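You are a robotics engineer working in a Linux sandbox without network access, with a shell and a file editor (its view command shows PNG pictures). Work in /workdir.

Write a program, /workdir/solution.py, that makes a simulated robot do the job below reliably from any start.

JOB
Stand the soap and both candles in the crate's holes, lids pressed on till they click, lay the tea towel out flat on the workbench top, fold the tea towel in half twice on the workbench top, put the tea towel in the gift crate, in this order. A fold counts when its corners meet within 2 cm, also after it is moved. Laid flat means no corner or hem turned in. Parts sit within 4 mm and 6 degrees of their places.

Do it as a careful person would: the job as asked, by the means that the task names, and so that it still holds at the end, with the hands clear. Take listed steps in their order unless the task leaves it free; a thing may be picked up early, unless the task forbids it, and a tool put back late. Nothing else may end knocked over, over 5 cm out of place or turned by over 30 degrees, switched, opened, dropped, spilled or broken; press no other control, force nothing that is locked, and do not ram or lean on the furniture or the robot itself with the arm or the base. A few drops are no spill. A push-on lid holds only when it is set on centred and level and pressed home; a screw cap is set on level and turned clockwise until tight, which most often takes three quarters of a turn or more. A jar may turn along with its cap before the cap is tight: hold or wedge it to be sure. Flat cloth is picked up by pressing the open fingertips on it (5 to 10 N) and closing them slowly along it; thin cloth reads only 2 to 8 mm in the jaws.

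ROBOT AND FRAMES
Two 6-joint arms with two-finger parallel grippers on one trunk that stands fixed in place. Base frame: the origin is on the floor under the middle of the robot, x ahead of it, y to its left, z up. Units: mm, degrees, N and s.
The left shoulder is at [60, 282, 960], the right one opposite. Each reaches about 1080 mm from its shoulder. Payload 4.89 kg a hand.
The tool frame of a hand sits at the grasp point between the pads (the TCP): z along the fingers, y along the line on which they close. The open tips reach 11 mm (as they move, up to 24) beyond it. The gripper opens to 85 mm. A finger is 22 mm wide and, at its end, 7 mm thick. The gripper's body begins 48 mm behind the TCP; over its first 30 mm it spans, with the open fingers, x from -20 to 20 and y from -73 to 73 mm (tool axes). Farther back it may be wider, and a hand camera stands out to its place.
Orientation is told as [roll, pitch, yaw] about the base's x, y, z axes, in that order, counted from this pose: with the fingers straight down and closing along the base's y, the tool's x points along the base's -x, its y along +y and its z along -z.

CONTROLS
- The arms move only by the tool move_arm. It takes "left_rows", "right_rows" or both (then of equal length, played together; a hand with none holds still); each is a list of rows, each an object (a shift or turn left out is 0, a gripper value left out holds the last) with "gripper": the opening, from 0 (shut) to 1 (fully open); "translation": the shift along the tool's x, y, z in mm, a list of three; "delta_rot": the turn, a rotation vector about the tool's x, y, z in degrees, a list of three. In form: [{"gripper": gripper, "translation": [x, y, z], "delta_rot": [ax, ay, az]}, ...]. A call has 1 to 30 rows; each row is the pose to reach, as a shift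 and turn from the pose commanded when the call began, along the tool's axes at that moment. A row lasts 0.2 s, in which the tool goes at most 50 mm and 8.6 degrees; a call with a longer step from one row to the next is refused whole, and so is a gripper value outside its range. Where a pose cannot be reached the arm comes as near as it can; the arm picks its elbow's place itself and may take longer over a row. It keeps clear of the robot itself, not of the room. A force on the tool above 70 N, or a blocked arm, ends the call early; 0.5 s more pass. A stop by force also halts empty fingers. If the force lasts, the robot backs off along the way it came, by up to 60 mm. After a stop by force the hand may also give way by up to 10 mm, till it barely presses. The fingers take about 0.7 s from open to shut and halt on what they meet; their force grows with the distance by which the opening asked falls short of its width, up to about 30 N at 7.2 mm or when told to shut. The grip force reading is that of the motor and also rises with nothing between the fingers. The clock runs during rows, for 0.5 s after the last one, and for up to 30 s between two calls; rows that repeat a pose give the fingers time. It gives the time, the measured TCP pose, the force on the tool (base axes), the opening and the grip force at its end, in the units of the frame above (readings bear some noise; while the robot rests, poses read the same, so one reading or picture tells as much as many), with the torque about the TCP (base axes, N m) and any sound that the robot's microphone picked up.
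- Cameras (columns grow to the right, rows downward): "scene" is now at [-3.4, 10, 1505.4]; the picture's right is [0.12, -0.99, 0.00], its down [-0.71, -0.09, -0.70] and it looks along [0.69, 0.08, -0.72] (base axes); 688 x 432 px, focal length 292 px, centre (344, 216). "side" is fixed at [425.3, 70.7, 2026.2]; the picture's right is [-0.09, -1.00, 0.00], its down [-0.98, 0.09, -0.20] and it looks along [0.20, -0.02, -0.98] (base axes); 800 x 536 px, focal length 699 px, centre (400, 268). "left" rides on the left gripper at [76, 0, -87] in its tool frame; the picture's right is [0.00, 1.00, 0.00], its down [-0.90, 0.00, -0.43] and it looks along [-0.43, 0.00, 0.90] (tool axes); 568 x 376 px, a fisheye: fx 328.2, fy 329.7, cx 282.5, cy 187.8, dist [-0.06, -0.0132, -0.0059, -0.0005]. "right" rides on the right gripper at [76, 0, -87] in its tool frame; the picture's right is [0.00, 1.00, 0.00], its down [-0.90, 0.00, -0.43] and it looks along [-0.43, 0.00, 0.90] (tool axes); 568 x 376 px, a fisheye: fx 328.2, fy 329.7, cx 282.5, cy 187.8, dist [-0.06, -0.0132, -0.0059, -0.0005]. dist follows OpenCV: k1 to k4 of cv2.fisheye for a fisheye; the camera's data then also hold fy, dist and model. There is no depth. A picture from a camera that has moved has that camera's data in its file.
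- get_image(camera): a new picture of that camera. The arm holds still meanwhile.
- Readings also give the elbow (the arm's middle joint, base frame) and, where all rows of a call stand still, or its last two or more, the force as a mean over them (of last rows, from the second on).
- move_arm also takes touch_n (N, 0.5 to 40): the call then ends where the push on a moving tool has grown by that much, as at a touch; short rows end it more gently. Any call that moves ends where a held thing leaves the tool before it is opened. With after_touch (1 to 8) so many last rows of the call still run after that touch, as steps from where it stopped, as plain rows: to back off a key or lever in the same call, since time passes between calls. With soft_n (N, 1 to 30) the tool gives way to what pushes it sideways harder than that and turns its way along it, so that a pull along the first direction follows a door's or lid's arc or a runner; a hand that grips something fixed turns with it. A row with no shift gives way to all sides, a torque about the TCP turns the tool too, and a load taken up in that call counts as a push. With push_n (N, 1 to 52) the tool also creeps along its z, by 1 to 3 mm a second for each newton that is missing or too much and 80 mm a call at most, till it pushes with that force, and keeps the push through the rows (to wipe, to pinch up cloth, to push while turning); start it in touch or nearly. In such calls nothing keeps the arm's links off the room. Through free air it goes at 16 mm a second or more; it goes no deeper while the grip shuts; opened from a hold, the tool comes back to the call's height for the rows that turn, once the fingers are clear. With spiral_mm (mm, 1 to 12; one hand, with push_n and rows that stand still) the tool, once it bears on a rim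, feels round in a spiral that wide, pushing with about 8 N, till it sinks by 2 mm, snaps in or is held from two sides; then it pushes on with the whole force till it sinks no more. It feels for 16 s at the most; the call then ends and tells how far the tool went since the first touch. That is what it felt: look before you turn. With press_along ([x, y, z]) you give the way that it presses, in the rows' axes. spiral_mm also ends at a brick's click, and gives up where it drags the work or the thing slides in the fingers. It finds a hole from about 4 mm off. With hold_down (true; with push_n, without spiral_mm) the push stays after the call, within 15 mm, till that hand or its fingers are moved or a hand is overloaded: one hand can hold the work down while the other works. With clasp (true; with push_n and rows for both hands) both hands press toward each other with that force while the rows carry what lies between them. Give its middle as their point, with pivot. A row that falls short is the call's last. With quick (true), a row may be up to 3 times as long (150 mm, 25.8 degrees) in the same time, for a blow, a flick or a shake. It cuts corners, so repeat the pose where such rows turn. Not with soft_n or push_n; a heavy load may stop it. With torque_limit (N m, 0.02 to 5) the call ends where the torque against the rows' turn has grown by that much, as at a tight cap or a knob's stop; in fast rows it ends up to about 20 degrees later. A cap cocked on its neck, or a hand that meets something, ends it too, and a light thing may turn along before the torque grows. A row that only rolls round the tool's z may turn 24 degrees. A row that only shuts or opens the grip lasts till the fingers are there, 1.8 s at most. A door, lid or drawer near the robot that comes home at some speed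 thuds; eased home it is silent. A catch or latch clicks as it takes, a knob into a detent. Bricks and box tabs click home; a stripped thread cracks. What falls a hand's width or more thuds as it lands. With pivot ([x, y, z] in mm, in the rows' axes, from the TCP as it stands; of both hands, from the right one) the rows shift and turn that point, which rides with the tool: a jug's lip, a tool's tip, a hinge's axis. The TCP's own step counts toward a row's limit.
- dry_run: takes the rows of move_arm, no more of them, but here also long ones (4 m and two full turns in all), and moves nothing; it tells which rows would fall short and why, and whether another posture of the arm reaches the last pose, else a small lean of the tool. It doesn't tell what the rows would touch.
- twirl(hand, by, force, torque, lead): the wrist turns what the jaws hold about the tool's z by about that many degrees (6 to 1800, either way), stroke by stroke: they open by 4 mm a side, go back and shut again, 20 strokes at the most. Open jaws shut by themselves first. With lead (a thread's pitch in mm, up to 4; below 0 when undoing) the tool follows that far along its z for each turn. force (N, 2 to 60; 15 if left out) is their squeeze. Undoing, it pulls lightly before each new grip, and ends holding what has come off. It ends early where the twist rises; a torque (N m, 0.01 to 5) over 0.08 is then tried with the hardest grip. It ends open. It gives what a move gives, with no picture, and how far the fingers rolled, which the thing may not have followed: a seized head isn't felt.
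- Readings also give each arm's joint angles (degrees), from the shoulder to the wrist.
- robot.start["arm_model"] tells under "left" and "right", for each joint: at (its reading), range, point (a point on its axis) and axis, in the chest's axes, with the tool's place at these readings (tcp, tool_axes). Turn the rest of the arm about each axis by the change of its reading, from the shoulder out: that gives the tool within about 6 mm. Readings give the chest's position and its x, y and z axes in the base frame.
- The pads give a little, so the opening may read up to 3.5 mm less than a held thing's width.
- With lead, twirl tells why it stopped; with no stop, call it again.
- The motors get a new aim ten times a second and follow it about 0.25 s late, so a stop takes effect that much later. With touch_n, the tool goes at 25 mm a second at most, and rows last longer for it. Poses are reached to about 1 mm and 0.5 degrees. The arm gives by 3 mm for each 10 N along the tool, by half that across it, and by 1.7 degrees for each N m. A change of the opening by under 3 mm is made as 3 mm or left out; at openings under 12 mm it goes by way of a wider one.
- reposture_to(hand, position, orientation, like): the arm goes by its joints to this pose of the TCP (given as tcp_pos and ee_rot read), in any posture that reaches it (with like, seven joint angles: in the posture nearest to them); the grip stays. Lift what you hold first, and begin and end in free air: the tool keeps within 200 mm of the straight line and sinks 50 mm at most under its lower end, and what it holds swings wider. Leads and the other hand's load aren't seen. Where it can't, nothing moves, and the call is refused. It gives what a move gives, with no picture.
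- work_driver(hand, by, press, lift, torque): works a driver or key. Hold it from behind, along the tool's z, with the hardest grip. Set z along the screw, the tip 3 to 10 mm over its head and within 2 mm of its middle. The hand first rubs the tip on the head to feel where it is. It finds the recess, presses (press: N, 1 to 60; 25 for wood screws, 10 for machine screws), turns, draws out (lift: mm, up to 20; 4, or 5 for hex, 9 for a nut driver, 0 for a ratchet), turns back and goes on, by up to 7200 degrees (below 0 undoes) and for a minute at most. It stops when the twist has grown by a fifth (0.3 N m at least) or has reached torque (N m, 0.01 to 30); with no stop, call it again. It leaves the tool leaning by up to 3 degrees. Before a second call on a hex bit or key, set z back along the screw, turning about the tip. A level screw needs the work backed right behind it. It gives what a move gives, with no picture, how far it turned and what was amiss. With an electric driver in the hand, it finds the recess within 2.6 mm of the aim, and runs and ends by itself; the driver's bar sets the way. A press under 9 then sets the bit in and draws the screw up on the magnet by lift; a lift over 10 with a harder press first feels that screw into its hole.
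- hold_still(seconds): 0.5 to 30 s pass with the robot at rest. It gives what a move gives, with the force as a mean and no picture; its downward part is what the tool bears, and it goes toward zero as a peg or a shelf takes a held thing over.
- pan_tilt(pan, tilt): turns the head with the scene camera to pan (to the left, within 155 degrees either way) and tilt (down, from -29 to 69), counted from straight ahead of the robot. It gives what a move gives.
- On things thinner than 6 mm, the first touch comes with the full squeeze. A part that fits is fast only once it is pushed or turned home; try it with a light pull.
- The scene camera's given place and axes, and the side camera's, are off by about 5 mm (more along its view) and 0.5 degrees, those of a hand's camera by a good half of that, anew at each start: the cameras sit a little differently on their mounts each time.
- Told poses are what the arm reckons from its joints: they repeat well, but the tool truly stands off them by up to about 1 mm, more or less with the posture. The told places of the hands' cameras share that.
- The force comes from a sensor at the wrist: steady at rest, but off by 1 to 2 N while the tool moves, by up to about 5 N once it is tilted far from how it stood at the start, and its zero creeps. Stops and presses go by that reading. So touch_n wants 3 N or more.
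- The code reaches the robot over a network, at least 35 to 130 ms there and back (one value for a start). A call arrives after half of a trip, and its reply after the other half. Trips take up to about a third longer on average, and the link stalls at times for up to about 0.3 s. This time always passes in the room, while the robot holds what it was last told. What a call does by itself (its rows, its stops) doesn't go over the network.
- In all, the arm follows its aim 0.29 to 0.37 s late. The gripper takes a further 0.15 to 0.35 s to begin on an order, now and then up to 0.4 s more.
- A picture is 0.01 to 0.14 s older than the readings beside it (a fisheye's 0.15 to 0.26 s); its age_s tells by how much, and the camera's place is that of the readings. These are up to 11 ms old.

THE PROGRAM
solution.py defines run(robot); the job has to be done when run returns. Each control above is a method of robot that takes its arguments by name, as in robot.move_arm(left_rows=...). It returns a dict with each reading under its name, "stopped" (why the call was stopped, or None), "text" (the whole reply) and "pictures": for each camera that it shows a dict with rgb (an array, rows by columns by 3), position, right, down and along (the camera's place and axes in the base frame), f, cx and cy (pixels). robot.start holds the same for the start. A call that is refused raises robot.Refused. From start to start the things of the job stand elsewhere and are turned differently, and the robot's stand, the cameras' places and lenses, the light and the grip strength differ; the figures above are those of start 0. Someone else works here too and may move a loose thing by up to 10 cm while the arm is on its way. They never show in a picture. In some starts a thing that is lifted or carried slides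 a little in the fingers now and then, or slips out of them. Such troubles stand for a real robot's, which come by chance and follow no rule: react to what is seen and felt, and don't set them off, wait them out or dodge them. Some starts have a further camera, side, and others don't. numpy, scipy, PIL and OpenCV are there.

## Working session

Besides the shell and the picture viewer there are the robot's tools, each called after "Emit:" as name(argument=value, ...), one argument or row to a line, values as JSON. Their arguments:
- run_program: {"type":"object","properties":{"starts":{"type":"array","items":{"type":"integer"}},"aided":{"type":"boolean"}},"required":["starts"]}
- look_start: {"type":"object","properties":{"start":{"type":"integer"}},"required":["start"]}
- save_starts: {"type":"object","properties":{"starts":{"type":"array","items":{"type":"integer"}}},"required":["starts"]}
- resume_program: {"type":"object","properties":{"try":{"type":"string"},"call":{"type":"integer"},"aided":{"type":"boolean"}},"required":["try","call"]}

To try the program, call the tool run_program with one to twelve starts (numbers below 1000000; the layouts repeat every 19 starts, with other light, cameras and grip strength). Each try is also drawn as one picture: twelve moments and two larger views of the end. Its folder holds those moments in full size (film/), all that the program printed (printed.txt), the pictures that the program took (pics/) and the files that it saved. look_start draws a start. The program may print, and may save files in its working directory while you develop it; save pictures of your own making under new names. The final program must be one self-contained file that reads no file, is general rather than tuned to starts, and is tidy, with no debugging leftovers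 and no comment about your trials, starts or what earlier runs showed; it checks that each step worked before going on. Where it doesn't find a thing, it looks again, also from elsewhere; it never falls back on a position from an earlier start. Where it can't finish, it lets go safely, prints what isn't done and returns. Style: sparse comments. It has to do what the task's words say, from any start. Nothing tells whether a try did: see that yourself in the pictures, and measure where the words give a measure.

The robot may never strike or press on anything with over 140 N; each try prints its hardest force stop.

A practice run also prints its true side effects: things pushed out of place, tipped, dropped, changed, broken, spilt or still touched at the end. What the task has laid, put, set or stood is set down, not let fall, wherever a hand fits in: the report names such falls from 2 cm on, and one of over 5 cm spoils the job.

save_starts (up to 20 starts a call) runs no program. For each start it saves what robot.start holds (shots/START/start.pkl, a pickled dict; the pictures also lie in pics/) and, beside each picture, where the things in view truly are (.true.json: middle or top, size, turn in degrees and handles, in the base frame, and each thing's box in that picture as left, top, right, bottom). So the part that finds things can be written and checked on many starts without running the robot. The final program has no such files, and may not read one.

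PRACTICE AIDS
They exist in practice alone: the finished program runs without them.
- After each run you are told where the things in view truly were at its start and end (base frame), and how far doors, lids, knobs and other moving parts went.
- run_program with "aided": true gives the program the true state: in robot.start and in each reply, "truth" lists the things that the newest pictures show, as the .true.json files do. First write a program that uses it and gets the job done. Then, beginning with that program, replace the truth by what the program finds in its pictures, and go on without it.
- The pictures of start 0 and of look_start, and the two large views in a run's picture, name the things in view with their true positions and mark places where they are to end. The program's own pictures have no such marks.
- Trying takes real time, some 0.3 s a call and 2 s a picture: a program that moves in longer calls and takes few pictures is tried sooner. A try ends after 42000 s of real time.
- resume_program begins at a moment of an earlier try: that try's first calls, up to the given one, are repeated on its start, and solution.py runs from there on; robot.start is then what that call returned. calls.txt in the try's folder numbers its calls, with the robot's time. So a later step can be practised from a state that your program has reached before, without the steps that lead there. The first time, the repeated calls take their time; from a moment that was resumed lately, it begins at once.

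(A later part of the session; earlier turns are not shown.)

```bash
cd /workdir && cat src/f_cloth.py src/g_towel.py
```

```text
# ---------------------------------------------------------------- seeing the towel

TOWEL_LONG, TOWEL_SHORT = 500.0, 300.0
STRIPES = (17.5, 31.5)


class Corner:
    """A point of the outline; at a true corner, hem and edge lead along the short and the long side."""

    def __init__(self, tip, inward, hem=None, edge=None, runs=(0.0, 0.0)):
        self.tip, self.inward, self.hem, self.edge = tip, inward, hem, edge
        self.hem_run, self.edge_run = runs
        self.true = hem is not None


class Cloth:
    """The towel as one picture shows it on the bench."""

    def __init__(self, shot, bench, z=None, in_crate=False):
        z = bench.top + 1 if z is None else z
        view = self.view = TopView(shot, (bench.front - 30, bench.right - 20), (bench.back, bench.left - 180), z)
        o = shot.origin
        past_ledge = view.x + np.minimum(o[0] - view.x, 0) * 85 / (o[2] - z)
        past_ledge = np.maximum(past_ledge, view.x + (o[0] - view.x) * 115 / (o[2] - z))
        self.seen = (view.seen & (view.x > bench.front + 5) & (view.y > bench.right + 4)
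                     & (past_ledge < bench.ledge - 3) & (view.x < bench.back - 35))
        logs = view.logs(0.9)
        r, g, b = np.moveaxis(logs, -1, 0)
        self.light = logs.mean(2)
        self.mask = self.segment(g - b, r - g)
        self.found = self.mask is not None
        self.outline, self.corners = np.zeros((0, 2)), []
        if not self.found:
            return
        self.red = (r - g) - np.median((r - g)[self.mask])
        self.area = float(self.mask.sum())
        self.points = view.place(np.argwhere(self.mask)[::7])
        self.middle = self.points.mean(0)
        contour = max(cv2.findContours(self.mask.astype(np.uint8), cv2.RETR_EXTERNAL, cv2.CHAIN_APPROX_NONE)[0],
                      key=len)[:, 0, ::-1]
        self.trace(view.place(contour))
        self.corners = self.find_corners()

    def segment(self, yellow, red):
        """The towel, print and all, is less yellow than the wood."""
        if self.seen.sum() < 3000:
            return None
        lit = self.seen & (self.light > np.median(self.light[self.seen]) - 0.75)
        tinted = (red < np.percentile(red[lit], 2) - 0.06) | (yellow < -0.14)
        lit &= ~tinted
        smooth = cv2.medianBlur(yellow, 5)
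        bright = lit & (self.light > np.median(self.light[lit]) - 0.15)
        wood = np.percentile(smooth[bright], 90)
        pale = opened(bright & (smooth < wood - 0.17), 3)
        if not pale.any():
            return None
        white = np.percentile(smooth[pale], 8)
        sure_wood = lit & ~grown(smooth < white + 0.33 * (wood - white), 5)
        mask = smooth < white + 0.25 * (wood - white)
        for _ in range(2):
            core = opened(mask & lit, 3)
            if not core.any():
                return None
            level = 0.5 * (local_mean(yellow, core, 20) + local_mean(yellow, sure_wood, 14))
            mask = lit & (yellow < level)
            sure_wood = lit & ~grown(opened(mask, 2), 4)
        printed = self.seen & (red > np.median(red[core]) + 0.3) & (yellow < level)
        labels, count = ndimage.label(opened(closed(mask | printed, 2), 1))
        if not count:
            return None
        index = np.arange(1, count + 1)
        worth = ndimage.sum(core, labels, index) + 20 * ndimage.sum(printed, labels, index)
        mask = ndimage.binary_fill_holes(labels == index[np.argmax(worth)])
        return mask if mask.sum() > 1500 else None

    def trace(self, contour):
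        """Keeps the outline with a point every millimetre, and which of it is really seen."""
        smooth = ndimage.gaussian_filter1d(contour, 1.0, axis=0, mode="wrap")
        loop = np.vstack([smooth, smooth[:1]])
        run = np.concatenate([[0], np.cumsum(np.linalg.norm(np.diff(loop, axis=0), axis=1))])
        self.outline = np.column_stack([np.interp(np.arange(0, run[-1], 1.0), run, loop[:, k]) for k in (0, 1)])
        self.real = self.view.sample(grown(~self.seen, 2), self.outline) < 0.5

    def covers(self, xy):
        return self.view.sample(self.mask, xy) > 0.5

    def along(self, i, first, last):
        return (i + np.arange(first, last, 1 if last > first else -1)) % len(self.outline)

    def straight_run(self, i, way):
        """How far the outline goes on from its point i without a kink or bend."""
        path = self.outline[self.along(i, way * 6, way * min(640, len(self.outline) // 2))]
        if len(path) < 40:
            return 0.0
        steps = path[24:] - path[:-24]
        course = np.unwrap(np.arctan2(steps[:, 1], steps[:, 0]))
        kink = np.concatenate([np.zeros(min(16, len(course))), abs(course[16:] - course[:-16])])
        bad = (abs(course - np.median(course[:40])) > 0.5) | (kink > 0.33)
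        return dist(self.outline[i], path[(np.argmax(bad) if bad.any() else len(course) - 1) + 16])

    def stripe_score(self, tip, hem, edge):
        across = normal(hem) * np.sign(normal(hem) @ edge)
        offsets = np.arange(0, 46.0)
        skew = edge / max(edge @ across, 0.5)
        grid = tip + offsets[:, None, None] * skew + np.arange(5, 26.0, 2)[None, :, None] * hem
        profile = self.view.sample(np.where(self.mask, self.red, 0), grid).mean(1)
        best = 0.0
        for shift in np.arange(-4, 4.1, 1.0):
            for scale in (0.85, 1.0, 1.12):
                first, second, between, rim = np.interp(
                    shift + scale * np.array([*STRIPES, np.mean(STRIPES), 8.0]), offsets, profile)
                best = max(best, min(first, second) - max(between, rim))
        return best

    def find_corners(self):
        p = self.outline
        if len(p) < 150:
            return []
        a, b = np.roll(p, 20, 0) - p, np.roll(p, -20, 0) - p
        angle = np.degrees(abs(np.arctan2(a[:, 0] * b[:, 1] - a[:, 1] * b[:, 0], (a * b).sum(1))))
        angle[~self.covers(p + 0.3 * (a + b))] = 180
        corners = []
        for i in np.flatnonzero((angle < 125) & (angle == ndimage.minimum_filter1d(angle, 41, mode="wrap"))):
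            if not self.real[self.along(i, -26, 26)].all():
                continue
            sides = []
            for way in (1, -1):
                run = self.straight_run(i, way)
                middle, d = fit_line(p[self.along(i, way * 6, way * int(np.clip(run - 15, 28, 60)))])
                sides.append((middle, d * np.sign(d @ (middle - p[i])), run))
            (m1, d1, run1), (m2, d2, run2) = sides
            corner = Corner(p[i], unit(d1 + d2))
            if abs(d1 @ d2) < 0.45 and dist(crossing(m1, d1, m2, d2), p[i]) < 8:
                tip = crossing(m1, d1, m2, d2)
                one, two = self.stripe_score(tip, d1, d2), self.stripe_score(tip, d2, d1)
                if max(one, two) > 0.08:
                    corner = (Corner(tip, unit(d1 + d2), d1, d2, (run1, run2)) if one > two
                              else Corner(tip, unit(d1 + d2), d2, d1, (run2, run1)))
            corners.append(corner)
        return corners

    def end_toward(self, way):
        """The corner, or else the point of the outline, that lies farthest in a direction."""
        tip = self.outline[np.argmax(np.where(self.real, self.outline @ way, -1e9))]
        return next((c for c in self.corners if c.true and dist(c.tip, tip) < 15), self.rim_at(tip))

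    def rim_at(self, tip):
        return Corner(tip, unit(self.points[np.linalg.norm(self.points - tip, axis=1) < 55].mean(0) - tip))


def hanging_end(shot, bench, grip):
    """The lowest point of the towel that hangs from a grip, seen against the wardrobe and the bench."""
    x, z = np.meshgrid(grip[0] + np.arange(-140, 140, 2.0), np.arange(bench.top + 6, grip[2] - 150, 2.0))
    points = np.dstack([x, np.full_like(x, grip[1]), z])
    uv = shot.pixels(points).astype(np.float32)
    ray = points - shot.origin
    reach = np.minimum((bench.right - 25 - grip[1]) / ray[..., 1], (bench.top - z) / np.minimum(ray[..., 2], -1e-6))
    behind = x + reach * ray[..., 0]
    seen = ((cv2.remap(shot.clear().astype(np.uint8), uv, None, cv2.INTER_NEAREST) > 0)
            & (behind > bench.front) & (behind < bench.ledge))
    _, g, b = np.moveaxis(np.log(cv2.blur(cv2.remap(shot.rgb, uv, None, cv2.INTER_LINEAR), (3, 3)) + 6.0), -1, 0)
    if seen.sum() < 3000:
        return None
    white, wood = np.percentile((g - b)[seen], [1.5, 70])
    labels, count = ndimage.label(opened(seen & (g - b < white + 0.45 * (wood - white)), 1))
    if not count or wood - white < 0.12:
        return None
    towel = points[labels == 1 + np.argmax(np.bincount(labels.ravel())[1:])]
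    return towel[np.argmin(towel[:, 2])]


# ---------------------------------------------------------------- handling the towel

PINCH = 55.0
INSET = 38.0


class Hold:
    """A pinch on the cloth: the hand's turn from the corner's inward way, and its lean as it pinched."""

    def __init__(self, corner, turn, pitch):
        self.corner, self.turn, self.pitch = corner, turn, pitch


class ClothHands:
    """Pinches up the towel, carries it and sets it down."""

    def __init__(self, arms, packer):
        self.arms, self.packer, self.bench = arms, packer, arms.bench
        self.held = {}

    def left_end(self):
        return min(self.packer.crate.rim()[0][:, 1].min(), self.bench.right + 700)

    def cloth_in(self, shot):
        if shot is None:
            return None
        rim = self.packer.crate.box((0, 0), (160, 160), 0).rim(40)[0]
        shot.hide([at(xy, z) for xy in rim for z in (BENCH_TOP, Crate.RIM + 5)])
        for part in self.packer.packed():
            shot.hide(part.hull())
        cloth = Cloth(shot, self.bench)
        return cloth if cloth.found else None

    def see(self, hand, xy, away, yaw=0.0, spread=45):
        return self.cloth_in(self.arms.look(hand, at(xy, self.bench.top), away, yaw, spread, gap=0.0))

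    def check_holds(self):
        if any(self.arms.gap(hand) < 1.0 for hand in self.held):
            raise Trouble("the towel slipped out")

    def pinch_pose(self, hand, corner, turns, inset=INSET, beside=None):
        """The most upright pose that pinches a corner, with both fingertips on the bench."""
        xy, inward = corner.tip + inset * corner.inward, bearing(corner.inward)
        options = sorted((abs(wrap(turn, 180)) + 0.25 * abs(wrap(turn - wrap(turn, 180))) + 0.7 * abs(pitch), turn, pitch)
                         for turn in turns for pitch in (0, 10, -10, 20, -20, 30, -30, 40, -40))
        r = np.array([tool(inward + turn, pitch) for _, turn, pitch in options])
        p = np.array([tips_on(at(xy, self.bench.top + 3), each, PINCH) for each in r])
        other = (beside or {}).get(OTHER[hand], self.arms.pose(OTHER[hand]))
        room = np.minimum(*(self.arms.room(hand, p + lift * UP, r, other) for lift in (-6, 60)))
        for k in np.flatnonzero(room > 12)[:6]:
            if self.arms.route({hand: (p[k] + 60 * UP, r[k])}) is not None:
                return p[k], r[k], Hold(corner, *options[k][1:])
        return None

    def close_on(self, poses):
        """From right above: sets the open fingertips on the cloth and draws them together."""
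        arms = self.arms
        arms.move({hand: (p + 6 * UP, r) for hand, (p, r, _) in poses.items()}, step=15)
        arms.fingers({hand: [PINCH] * 4 + list(np.linspace(PINCH, 0, 9)[1:]) for hand in poses}, push_n=7)
        LOG("pinched", {hand: arms.gap(hand) for hand in poses})
        self.held.update({hand: hold for hand, (_, _, hold) in poses.items()})
        self.check_holds()

    def take(self, hand, corner, widest=45):
        """Pinches up a corner, after a closer look at it; tells whether there is room for that."""
        arms = self.arms
        turns = [turn + flip for turn in range(-widest, widest + 1, 15) for flip in (0, 180)]
        for _ in range(3):
            pose = self.pinch_pose(hand, corner, turns)
            if pose is None:
                LOG("no pose", corner.tip - [self.bench.front, self.bench.right], corner.inward)
                return False
            p, r, hold = pose
            arms.travel({hand: (p + 60 * UP, r, PINCH)}, settle=3)
            cloth = self.cloth_in(arms.shot(hand))
            if cloth is None:
                raise Trouble("the towel is not where it was")
            near = [c for c in cloth.corners if c.true and dist(c.tip, corner.tip) < 25 and c.inward @ corner.inward > 0.5]
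            LOG("take", hand, corner.tip - [self.bench.front, self.bench.right], corner.true, hold.turn, hold.pitch, [(c.tip - corner.tip).round().tolist() for c in near])
            if not near:
                if np.linalg.norm(cloth.outline[cloth.real] - corner.tip, axis=1).min(initial=99) > 30:
                    raise Trouble("the towel is not where it was")
                break
            exact = dist(near[0].tip, corner.tip) < 4 and near[0].inward @ corner.inward > 0.97
            corner = hold.corner = near[0]
            if exact:
                break
        self.close_on({hand: pose})
        return True

    def grip(self, hand):
        return self.arms.pos(hand) + GRIP * self.arms.rot(hand)[:, 2]

    def holding(self, hand, point, inward, dip):
        """The pose that has the pinch at a point, with the held corner's cloth leading inward and dipping."""
        r = turned(at(normal(heading(inward)), 0), dip) @ tool(inward + self.held[hand].turn)
        return np.asarray(point, float) - GRIP * r[:, 2], r

    def carry(self, waypoints, step=25.0, free_end=True, settle=0):
        arms = self.arms
        rows = arms.bend(arms.plan(waypoints, step, 7.0), free_end)
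        if rows is None:
            raise Trouble("there is no room to carry the towel")
        rows = arms.plan(rows, 1.5 * step, 8.0)
        stopped = arms.play(rows + rows[-1:] * settle)
        if stopped:
            raise Trouble(stopped)
        self.check_holds()

    def both(self, x, y, height, span, skew=0.0, dip=10):
        """Both pinches in a line, the right one at y."""
        return {hand: self.holding(hand, [x, y + span * (hand == "left"), self.bench.top + height],
                                   -SIDE[hand] * (90 - skew), dip) for hand in HANDS}

    def shake(self, times):
        poses = {hand: self.arms.pose(hand) for hand in self.held}
        rows = [{hand: (p + lift * UP, r) for hand, (p, r) in poses.items()} for lift in [40, -40] * times + [0] * 5]
        if self.arms.is_clear(rows, 8.0):
            self.arms.play(rows, quick=True)
        self.check_holds()

    def put_down(self, *hands):
        """Lowers what the hands hold onto the bench, well away from its front edge, and lets go."""
        arms, bench = self.arms, self.bench
        for hand in hands:
            if arms.gap(hand) < 1.0 and hand in self.held:
                self.let_go(hand)
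        hands = [hand for hand in hands if hand in self.held]
        if not hands:
            return
        grips = {hand: self.grip(hand) for hand in hands}
        if max(grip[2] for grip in grips.values()) > bench.top + 30:
            spots = {hand: [np.clip(grip[0], bench.front + 220, bench.front + 300),
                            np.clip(grip[1], bench.right + 100, self.left_end() - 50)] for hand, grip in grips.items()}
            self.carry([{hand: (at(spots[hand], z) - GRIP * r[:, 2], r) for hand in hands
                         for z, r in [(grips[hand][2], arms.rot(hand)) if high else
                                      (bench.top + 20, stood_up(arms.rot(hand)))]} for high in (True, False)])
        self.let_go(*hands)

    def let_go(self, *hands):
        self.arms.fingers({hand: [15.0, 30.0, 45.0, 45.0] for hand in hands})
        for hand in hands:
            self.held.pop(hand, None)
            self.arms.rise(hand, 80, 20)


class Spreader(ClothHands):
    """Lays the towel out flat, to the right of the crate."""

    def survey(self):
        self.packer.park("left")
        return self.see("right", [self.bench.front + 165, self.left_end() - 320], 520, spread=15)

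    def take_any(self, cloth, attempt):
        """Gets the right hand on a true corner, or else on some end; draws the heap out if it lies too near the side."""
        corners = sorted((c for c in cloth.corners if c.true), key=lambda c: c.tip[0])
        if attempt % 3 < 2 and corners and self.take("right", corners[attempt % 3 % len(corners)], 90):
            return True
        rim = cloth.outline[cloth.real][::30]
        spots = [cloth.rim_at(tip) for tip in rim[np.argsort(-rim @ heading(90 + 25 * (attempt % 3)))][:8]]
        if cloth.middle[1] > self.bench.right + 200:
            return any(self.take("right", spot, 90) for spot in spots)
        for hand, spot in ((hand, spot) for hand in ("right", "left") for spot in spots):
            self.packer.park(OTHER[hand])
            if self.take(hand, spot, 90):
                r = self.arms.rot(hand)
                self.carry([{hand: (at(xy, self.bench.top + z) - GRIP * r[:, 2], r)} for xy, z in (
                    (self.grip(hand), 25), ([self.bench.front + 220, self.bench.right + 430], 25))], 20)
                self.let_go(hand)
                break
        return False

    def hang(self):
        """Hangs the towel from the right hand; gives how far it hangs down."""
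        arms, bench = self.arms, self.bench
        arms.rise("right", 50, 20)
        top = np.array([bench.front + 175, bench.right + 330, bench.top + 570])
        half = at((self.grip("right") + top) / 2, bench.top + 240)
        self.carry([{"right": self.holding("right", point, 90, 40)} for point in (half, top)], 30)
        self.shake(3)
        for yaw, pitch in ((-88, 52), (-80, 52), (-88, 40), (-75, 40)):
            r = tool(yaw, pitch)
            p = at(top[:2] - 370 * heading(yaw), bench.top + 270) - r @ CAMERA_AT
            if arms.clearance({"left": (p, r)}) > 15 and arms.route({"left": (p, r)}) is not None:
                arms.travel({"left": (p, r, FULL_GAP)}, settle=4)
                end = hanging_end(arms.shot("left"), bench, top)
                TW(arms, "hang")
                LOG("end", None if end is None else end - [bench.front, bench.right, bench.top])
                self.packer.park("left")
                self.check_holds()
                if end is not None:
                    return top[2] - end[2]
        raise Trouble("the hanging towel was not seen")

    def trail(self, length):
        """Drags the hanging towel's lowest corner over the bench, so that it comes to lie open."""
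        bench = self.bench
        x, y = bench.front + 175, self.left_end() - 80
        self.carry([{"right": self.holding("right", [x, y, bench.top + length + 40], 90, 40)}], 20, settle=5)
        self.carry([{"right": self.holding("right", [x, to, bench.top + length - down], 90, 40)}
                    for to, down in ((y - 60, 20), (y - 150, 80), (y - 260, 110), (bench.right + 140, 115))], 22)
        TW(self.arms, "trail")
        return np.array([x, bench.right + 330])

    def take_diagonal(self):
        """From any hold of the right hand to a hand on each of two opposite corners."""
        for _ in range(3):
            length = self.hang()
            end = self.trail(length)
            hand = "left" if length > 455 else "right"
            if hand == "right":
                self.put_down("right")
            cloth = self.see(hand, end, 360)
            if cloth is None or not self.take(hand, cloth.end_toward(heading(90)), 60):
                raise Trouble("the towel's end was not found")
            if hand == "left":
                return
        raise Trouble("no corner of the towel was caught")

    def stretch(self):
        """Lifts both held corners and draws them apart till the cloth stays taut; gives the span."""
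        arms, bench = self.arms, self.bench
        span = np.clip(dist(*map(self.grip, HANDS)), 370, 410) - 20
        for hand in HANDS:
            if arms.pos(hand)[2] < bench.top + 60:
                arms.rise(hand, 40, 20)
        self.carry([self.both(bench.front + 170, bench.right + 200, 350, span)], settle=2)
        way, last = unit(self.grip("left") - self.grip("right")), 0.0
        for _ in range(4):
            p, r = arms.pose("left")
            taut = arms.move({"left": (p + (585 - dist(*map(self.grip, HANDS))) * way, r)}, step=4, touch_n=5)
            span = dist(*map(self.grip, HANDS))
            LOG("span", span, bool(taut), [arms.force(hand).round().tolist() for hand in HANDS], [arms.gap(h) for h in HANDS])
            if not taut:
                raise Trouble("the towel slipped out")
            arms.move({"left": (arms.pos("left") - 16 * way, r)})
            self.shake(2)
            if span < last + 8 or span > 520:
                break
            last = span
        return span

    def change_corner(self, span):
        """Lays the doubled towel down, and moves one hand on to the corner of its upper half."""
        front, y = self.bench.front, self.left_end() - 20 - span
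        self.carry([self.both(front + x, y + aside, height, span - 18)
                    for x, aside, height in ((50, 60, 320), (60, 40, 240), (160, 0, 150), (300, 0, 60))], 22)
        TW(self.arms, "laid")
        known = [(hold.corner, hand) for hand, hold in self.held.items() if hold.corner.true]
        hand = "left" if known and normal(known[0][0].inward) @ known[0][0].edge > 0 else "right"
        LOG("known", [(h, bool(normal(c.inward) @ c.edge > 0)) for c, h in known])
        self.put_down(hand)
        apex = np.array([front + 110, y + span / 2 + SIDE[hand] * 105])
        cloth = self.see(hand, apex + [20, 0], 330)
        corners = [c for c in (cloth.corners if cloth else []) if dist(c.tip, apex) < 100 and c.inward[0] > 0.3]
        LOG("apex", hand, [((c.tip - apex).round().tolist(), c.true) for c in corners])
        if not corners or not self.take(hand, min(corners, key=lambda c: dist(c.tip, apex) - 60 * c.true)):
            raise Trouble("the towel's corner was not found")

    def lay(self, span):
        """Draws the hanging towel toward the robot and down onto the bench."""
        arms, front, y = self.arms, self.bench.front, self.left_end() - 50 - span
        self.carry([self.both(front + 335, y, 315, span - 14)], 15, settle=5)
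        TW(arms, "before")
        self.carry([self.both(front + x, y, height, span - 11, skew, dip) for x, height, skew, dip in (
            (325, 275, 10, 10), (200, 165, 30, 10), (100, 60, 45, 10), (55, 20, 45, 0), (42, 9, 45, 0))], 18)
        TW(arms, "down")
        arms.fingers({hand: [0.0] * 3 + list(np.linspace(0, PINCH, 7)[1:]) for hand in HANDS}, push_n=3)
        self.held.clear()
        for hand in HANDS:
            arms.rise(hand, 70, 20)
        TW(arms, "flat")

    def attempt(self, cloth, attempt):
        if not self.take_any(cloth, attempt):
            return False
        self.take_diagonal()
        span = self.stretch()
        TW(self.arms, "diag")
        if span > 485:
            self.change_corner(span)
            span = self.stretch()
        LOG("HELD", {h: (v.turn, v.pitch) for h, v in self.held.items()}, span)
        if not 400 < span < 490:
            raise Trouble("the hands are not on a long edge")
        self.lay(span)
        return True
```

```bash
cd /workdir && cat dev/exp_common.py dev/mk.sh dev/lg.sh dev/show.py dev/cl.py dev/mont.py; ls runs; ls runs/019_start0 runs/019_start0/pics | head -80
```

```text
import time
ARMS=[]
def LOG(*a):
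    f=lambda v: np.round(v,1).tolist() if isinstance(v,(np.ndarray,float,np.floating)) else v
    print('%.0f'%ARMS[0].state.get('t',0),'c%d'%ARMS[0].n,*[f(v) for v in a],file=open('log.txt','a'))
_init=Trouble.__init__
def _logged(self,*a): _init(self,*a); LOG('TROUBLE',*a)
Trouble.__init__=_logged
class XArms(Arms):
    dt=0;n=0
    def __init__(self,robot): super().__init__(robot); ARMS.append(self)
    def call(self,name,**kw):
        t=time.time(); o=super().call(name,**kw); self.dt=time.time()-t
        self.n=getattr(self,'n',0)+1
        return o
    def shot(self,camera):
        sh=super().shot(camera)
        self.n+=1; self.k=self.n
        import pickle
        pickle.dump((sh,getattr(self,'bench',None)),open('shot%03d.pkl'%self.k,'wb')) if 0 else pickle.dump(dict(sh=dict(sh.__dict__),bench=self.bench and (self.bench.front,self.bench.right)),open('shot%03d.pkl'%self.k,'wb'))
        return sh
    def show(s,tag,hs=HANDS):
        o=s.state
        print(tag,'t',o.get('t'),'real %.0f'%s.dt,('STOP '+o['stopped'][:70]) if o.get('stopped') else '',*[(h[0],o[h+'_tcp_pos'],o[h+'_wrist_force'],o[h+'_finger_gap']) for h in hs],flush=True)
    def tw(s,cam='scene',tag=''):
        o=s.robot.get_image(camera=cam)
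        t=[t for t in o['truth'] if t['name']=='tea towel']
        if t: print('   towel',tag,str(t[0]['own_corners']).replace('.0',''),t[0]['lies_open'],t[0]['top_z'],flush=True)
        return np.array(t[0]['own_corners']) if t else None
def setup(robot):
    a=XArms(robot)
    T=robot.start.get('truth') or []
    if not any(t['name']=='workbench top' for t in T): T=robot.get_image(camera='scene')['truth']
    b=[t for t in T if t['name']=='workbench top'][0]
    a.bench=Bench(b['top'][0]-229.5,b['top'][1]-590,740.0)
    a.truth=T
    return a
def lean_for(a,hand,p,yaws,pitches=(0,10,-10,20,-20,30,-30,40,-40,50),margin=15,alone=True):
    for pt in pitches:
        for y in yaws:
            if a.clearance({hand:(p,tool(y,pt))},alone)>margin: return y,pt
    raise Trouble('no lean %s %s %s'%(hand,p,yaws))
def tcp_for(xy,z,R,gap):
    """TCP so that the tips' lowest edge is at xy,z"""
    x=R[:,0]; e=-11*x*np.clip(x[2]/0.15,-1,1)
    return at(xy,z)-tip_reach(gap)*R[:,2]-e
def pinch(a,hand,xy,R,g=55,push=7,pics=True,n=8):
    p=tcp_for(xy,743,R,g)
    a.move({hand:(p+[0,0,60],R,g)})
    if pics: a.tw(hand)
    a.move({hand:(p,R,g)},step=20)
    a.fingers({hand:[g]*3+list(np.linspace(g,0,n+1)[1:])},push_n=push); a.show('pinched',[hand])
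    if pics: a.tw(hand)
CAM_AT=np.array([76.0,0,-87]); CAM_AX=np.array([-0.4307,0,0.9025])
def look_pose(target,d,yaw,pitch):
    R=tool(yaw,pitch); return np.asarray(target,float)-R@(CAM_AT+d*CAM_AX),R
def thing(T,name): return [t for t in T if t['name']==name and 'centre' in t]
def TW(a,tag,cam='scene'):
    o=a.robot.get_image(camera=cam); a.n+=1
    cv2.imwrite('v%03d_%s.jpg'%(a.n,tag),o['pictures'][cam]['rgb'][:,:,::-1])
    t=[t for t in o.get('truth',[]) if t['name']=='tea towel']
    B=a.bench
    if t: LOG('TW',tag,(np.array(t[0]['own_corners'])-[B.front,B.right,740]).round().astype(int).tolist(),t[0]['lies_open'],t[0]['top_z']-740)
def keep(a,P,**kw):
    import pickle
    return dict(bench=(float(a.bench.front),float(a.bench.right)),crate=np.round([*P.crate.xy,P.crate.yaw],1).tolist(),mounts={h:m.round(2).tolist() for h,m in a.mounts.items()},**kw)
def guarded(f):
    def run(robot):
        try: f(robot)
        except Exception as e:
            import traceback
            LOG('CRASH',repr(e)[:200],' '.join('%s:%d'%(q.name,q.lineno) for q in traceback.extract_tb(e.__traceback__)))
    return run
def restore(robot,st,n=0):
    a=XArms(robot); a.n=n; a.bench=Bench(*st['bench'],740.0); a.mounts={h:np.array(m) for h,m in st['mounts'].items()}
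    P=Packer(a); P.crate=Crate(st['crate'][:2],st['crate'][2]); a.bench.loose=P.crate.walls()
    return a,P
#!/bin/bash
# experiment build: mk.sh < body
cd /workdir; cat $(ls src/[a-y]_*.py) dev/exp_common.py - > solution.py; python3 -m py_compile solution.py; date
for d in "$@"; do echo == $d; grep -v "STATE\| room \| slid" runs/$d/log.txt | sed 's/\.0\b//g; s/, /,/g' | cut -c1-${W:-150} | tail -n ${N:-60}; done
from lib import *
# show.py cols scale run:k run:k ...
ims=[];L=[]
for a in sys.argv[3:]:
    run,ks=a.split(':')
    for k in ks.split(','):
        try: ims.append(saved(run,int(k))[0].rgb); L.append(run[4:]+' '+k)
        except FileNotFoundError: print('no',a,k)
sheet(ims,int(sys.argv[1]),labels=L,scale=float(sys.argv[2]))
from lib import *
# cl.py cols scale run:k,k  -> picture and cloth analysis
ims=[];L=[]
for a in sys.argv[3:]:
    run,ks=a.split(':')
    for k in ks.split(','):
        sh,B=saved(run,int(k)); ims+= [sh.rgb, draw_cloth(Cloth(sh,B))[-400:,-700:]]; L+=[run[4:]+' '+k,'']
sheet(ims,int(sys.argv[1]),labels=L,scale=float(sys.argv[2]))
import sys,glob
from PIL import Image, ImageDraw
def mont(files,out,cols=3,scale=1.0):
    ims=[Image.open(f).convert('RGB') for f in files]
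    w=int(max(i.width for i in ims)*scale);h=int(max(i.height for i in ims)*scale)
    W=Image.new('RGB',(w*min(cols,len(ims)),h*((len(ims)+cols-1)//cols)))
    for k,(i,f) in enumerate(zip(ims,files)):
        i=i.resize((int(i.width*scale),int(i.height*scale)),Image.BICUBIC)
        ImageDraw.Draw(i).text((3,3),f.split('/')[-1],fill='cyan')
        W.paste(i,((k%cols)*w,(k//cols)*h))
    W.save(out)
if __name__=='__main__':
    mont(sys.argv[4:],sys.argv[1],int(sys.argv[2]),float(sys.argv[3]))
002_start0
003_start2
004_start2
005_start2
006_start14
006_start2
006_start7
007_start7
008_start7
009_start0
009_start17
009_start8
010_start4
011_start4
012_start20
012_start21
012_start23
012_start32
012_start36
013_start13
013_start17
013_start22
013_start28
013_start30
013_start34
014_start13
014_start17
014_start39
014_start44
014_start48
014_start52
014_start57
014_start78
015_start0
015_start14
015_start17
015_start2
015_start4
015_start7
015_start8
016_start0
016_start11
016_start13
016_start14
016_start17
016_start2
016_start4
016_start8
017_start14
018_start0
019_start0
019_start11
019_start14
019_start17
019_start4
019_start8
runs/019_start0:
calls.txt
film
film.png
log.txt
pics
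printed.txt
shot001.pkl
shot004.pkl
shot007.pkl
shot009.pkl
shot011.pkl
shot013.pkl
shot016.pkl
shot018.pkl
shot026.pkl
shot030.pkl
shot033.pkl
shot040.pkl
shot047.pkl
shot049.pkl
shot051.pkl
shot067.pkl
shot069.pkl
shot085.pkl
shot088.pkl
shot095.pkl
shot103.pkl
shot105.pkl
shot122.pkl
shot124.pkl
shot140.pkl
shot143.pkl
shot150.pkl
shot157.pkl
shot159.pkl
shot161.pkl
shot177.pkl
shot179.pkl
shot195.pkl
solution.py
v031_start.jpg
v041_hang.jpg
v045_trail.jpg
v060_diag.jpg
v062_laid.jpg
v078_trouble.jpg
v086_start.jpg
v096_hang.jpg
v101_trail.jpg
v114_diag.jpg
v117_laid.jpg
v133_trouble.jpg
v141_start.jpg
v151_hang.jpg
v155_trail.jpg
v170_diag.jpg
v172_laid.jpg
v188_trouble.jpg

runs/019_start0/pics:
000_left.json
000_left.png
000_right.json
000_right.png
000_scene.json
000_scene.png
000_side.json
000_side.png
001_scene.json
001_scene.png
005_right.json
005_right.png
009_left.json
009_left.png
012_left.json
012_left.png
014_left.json
014_left.png
017_right.json
```

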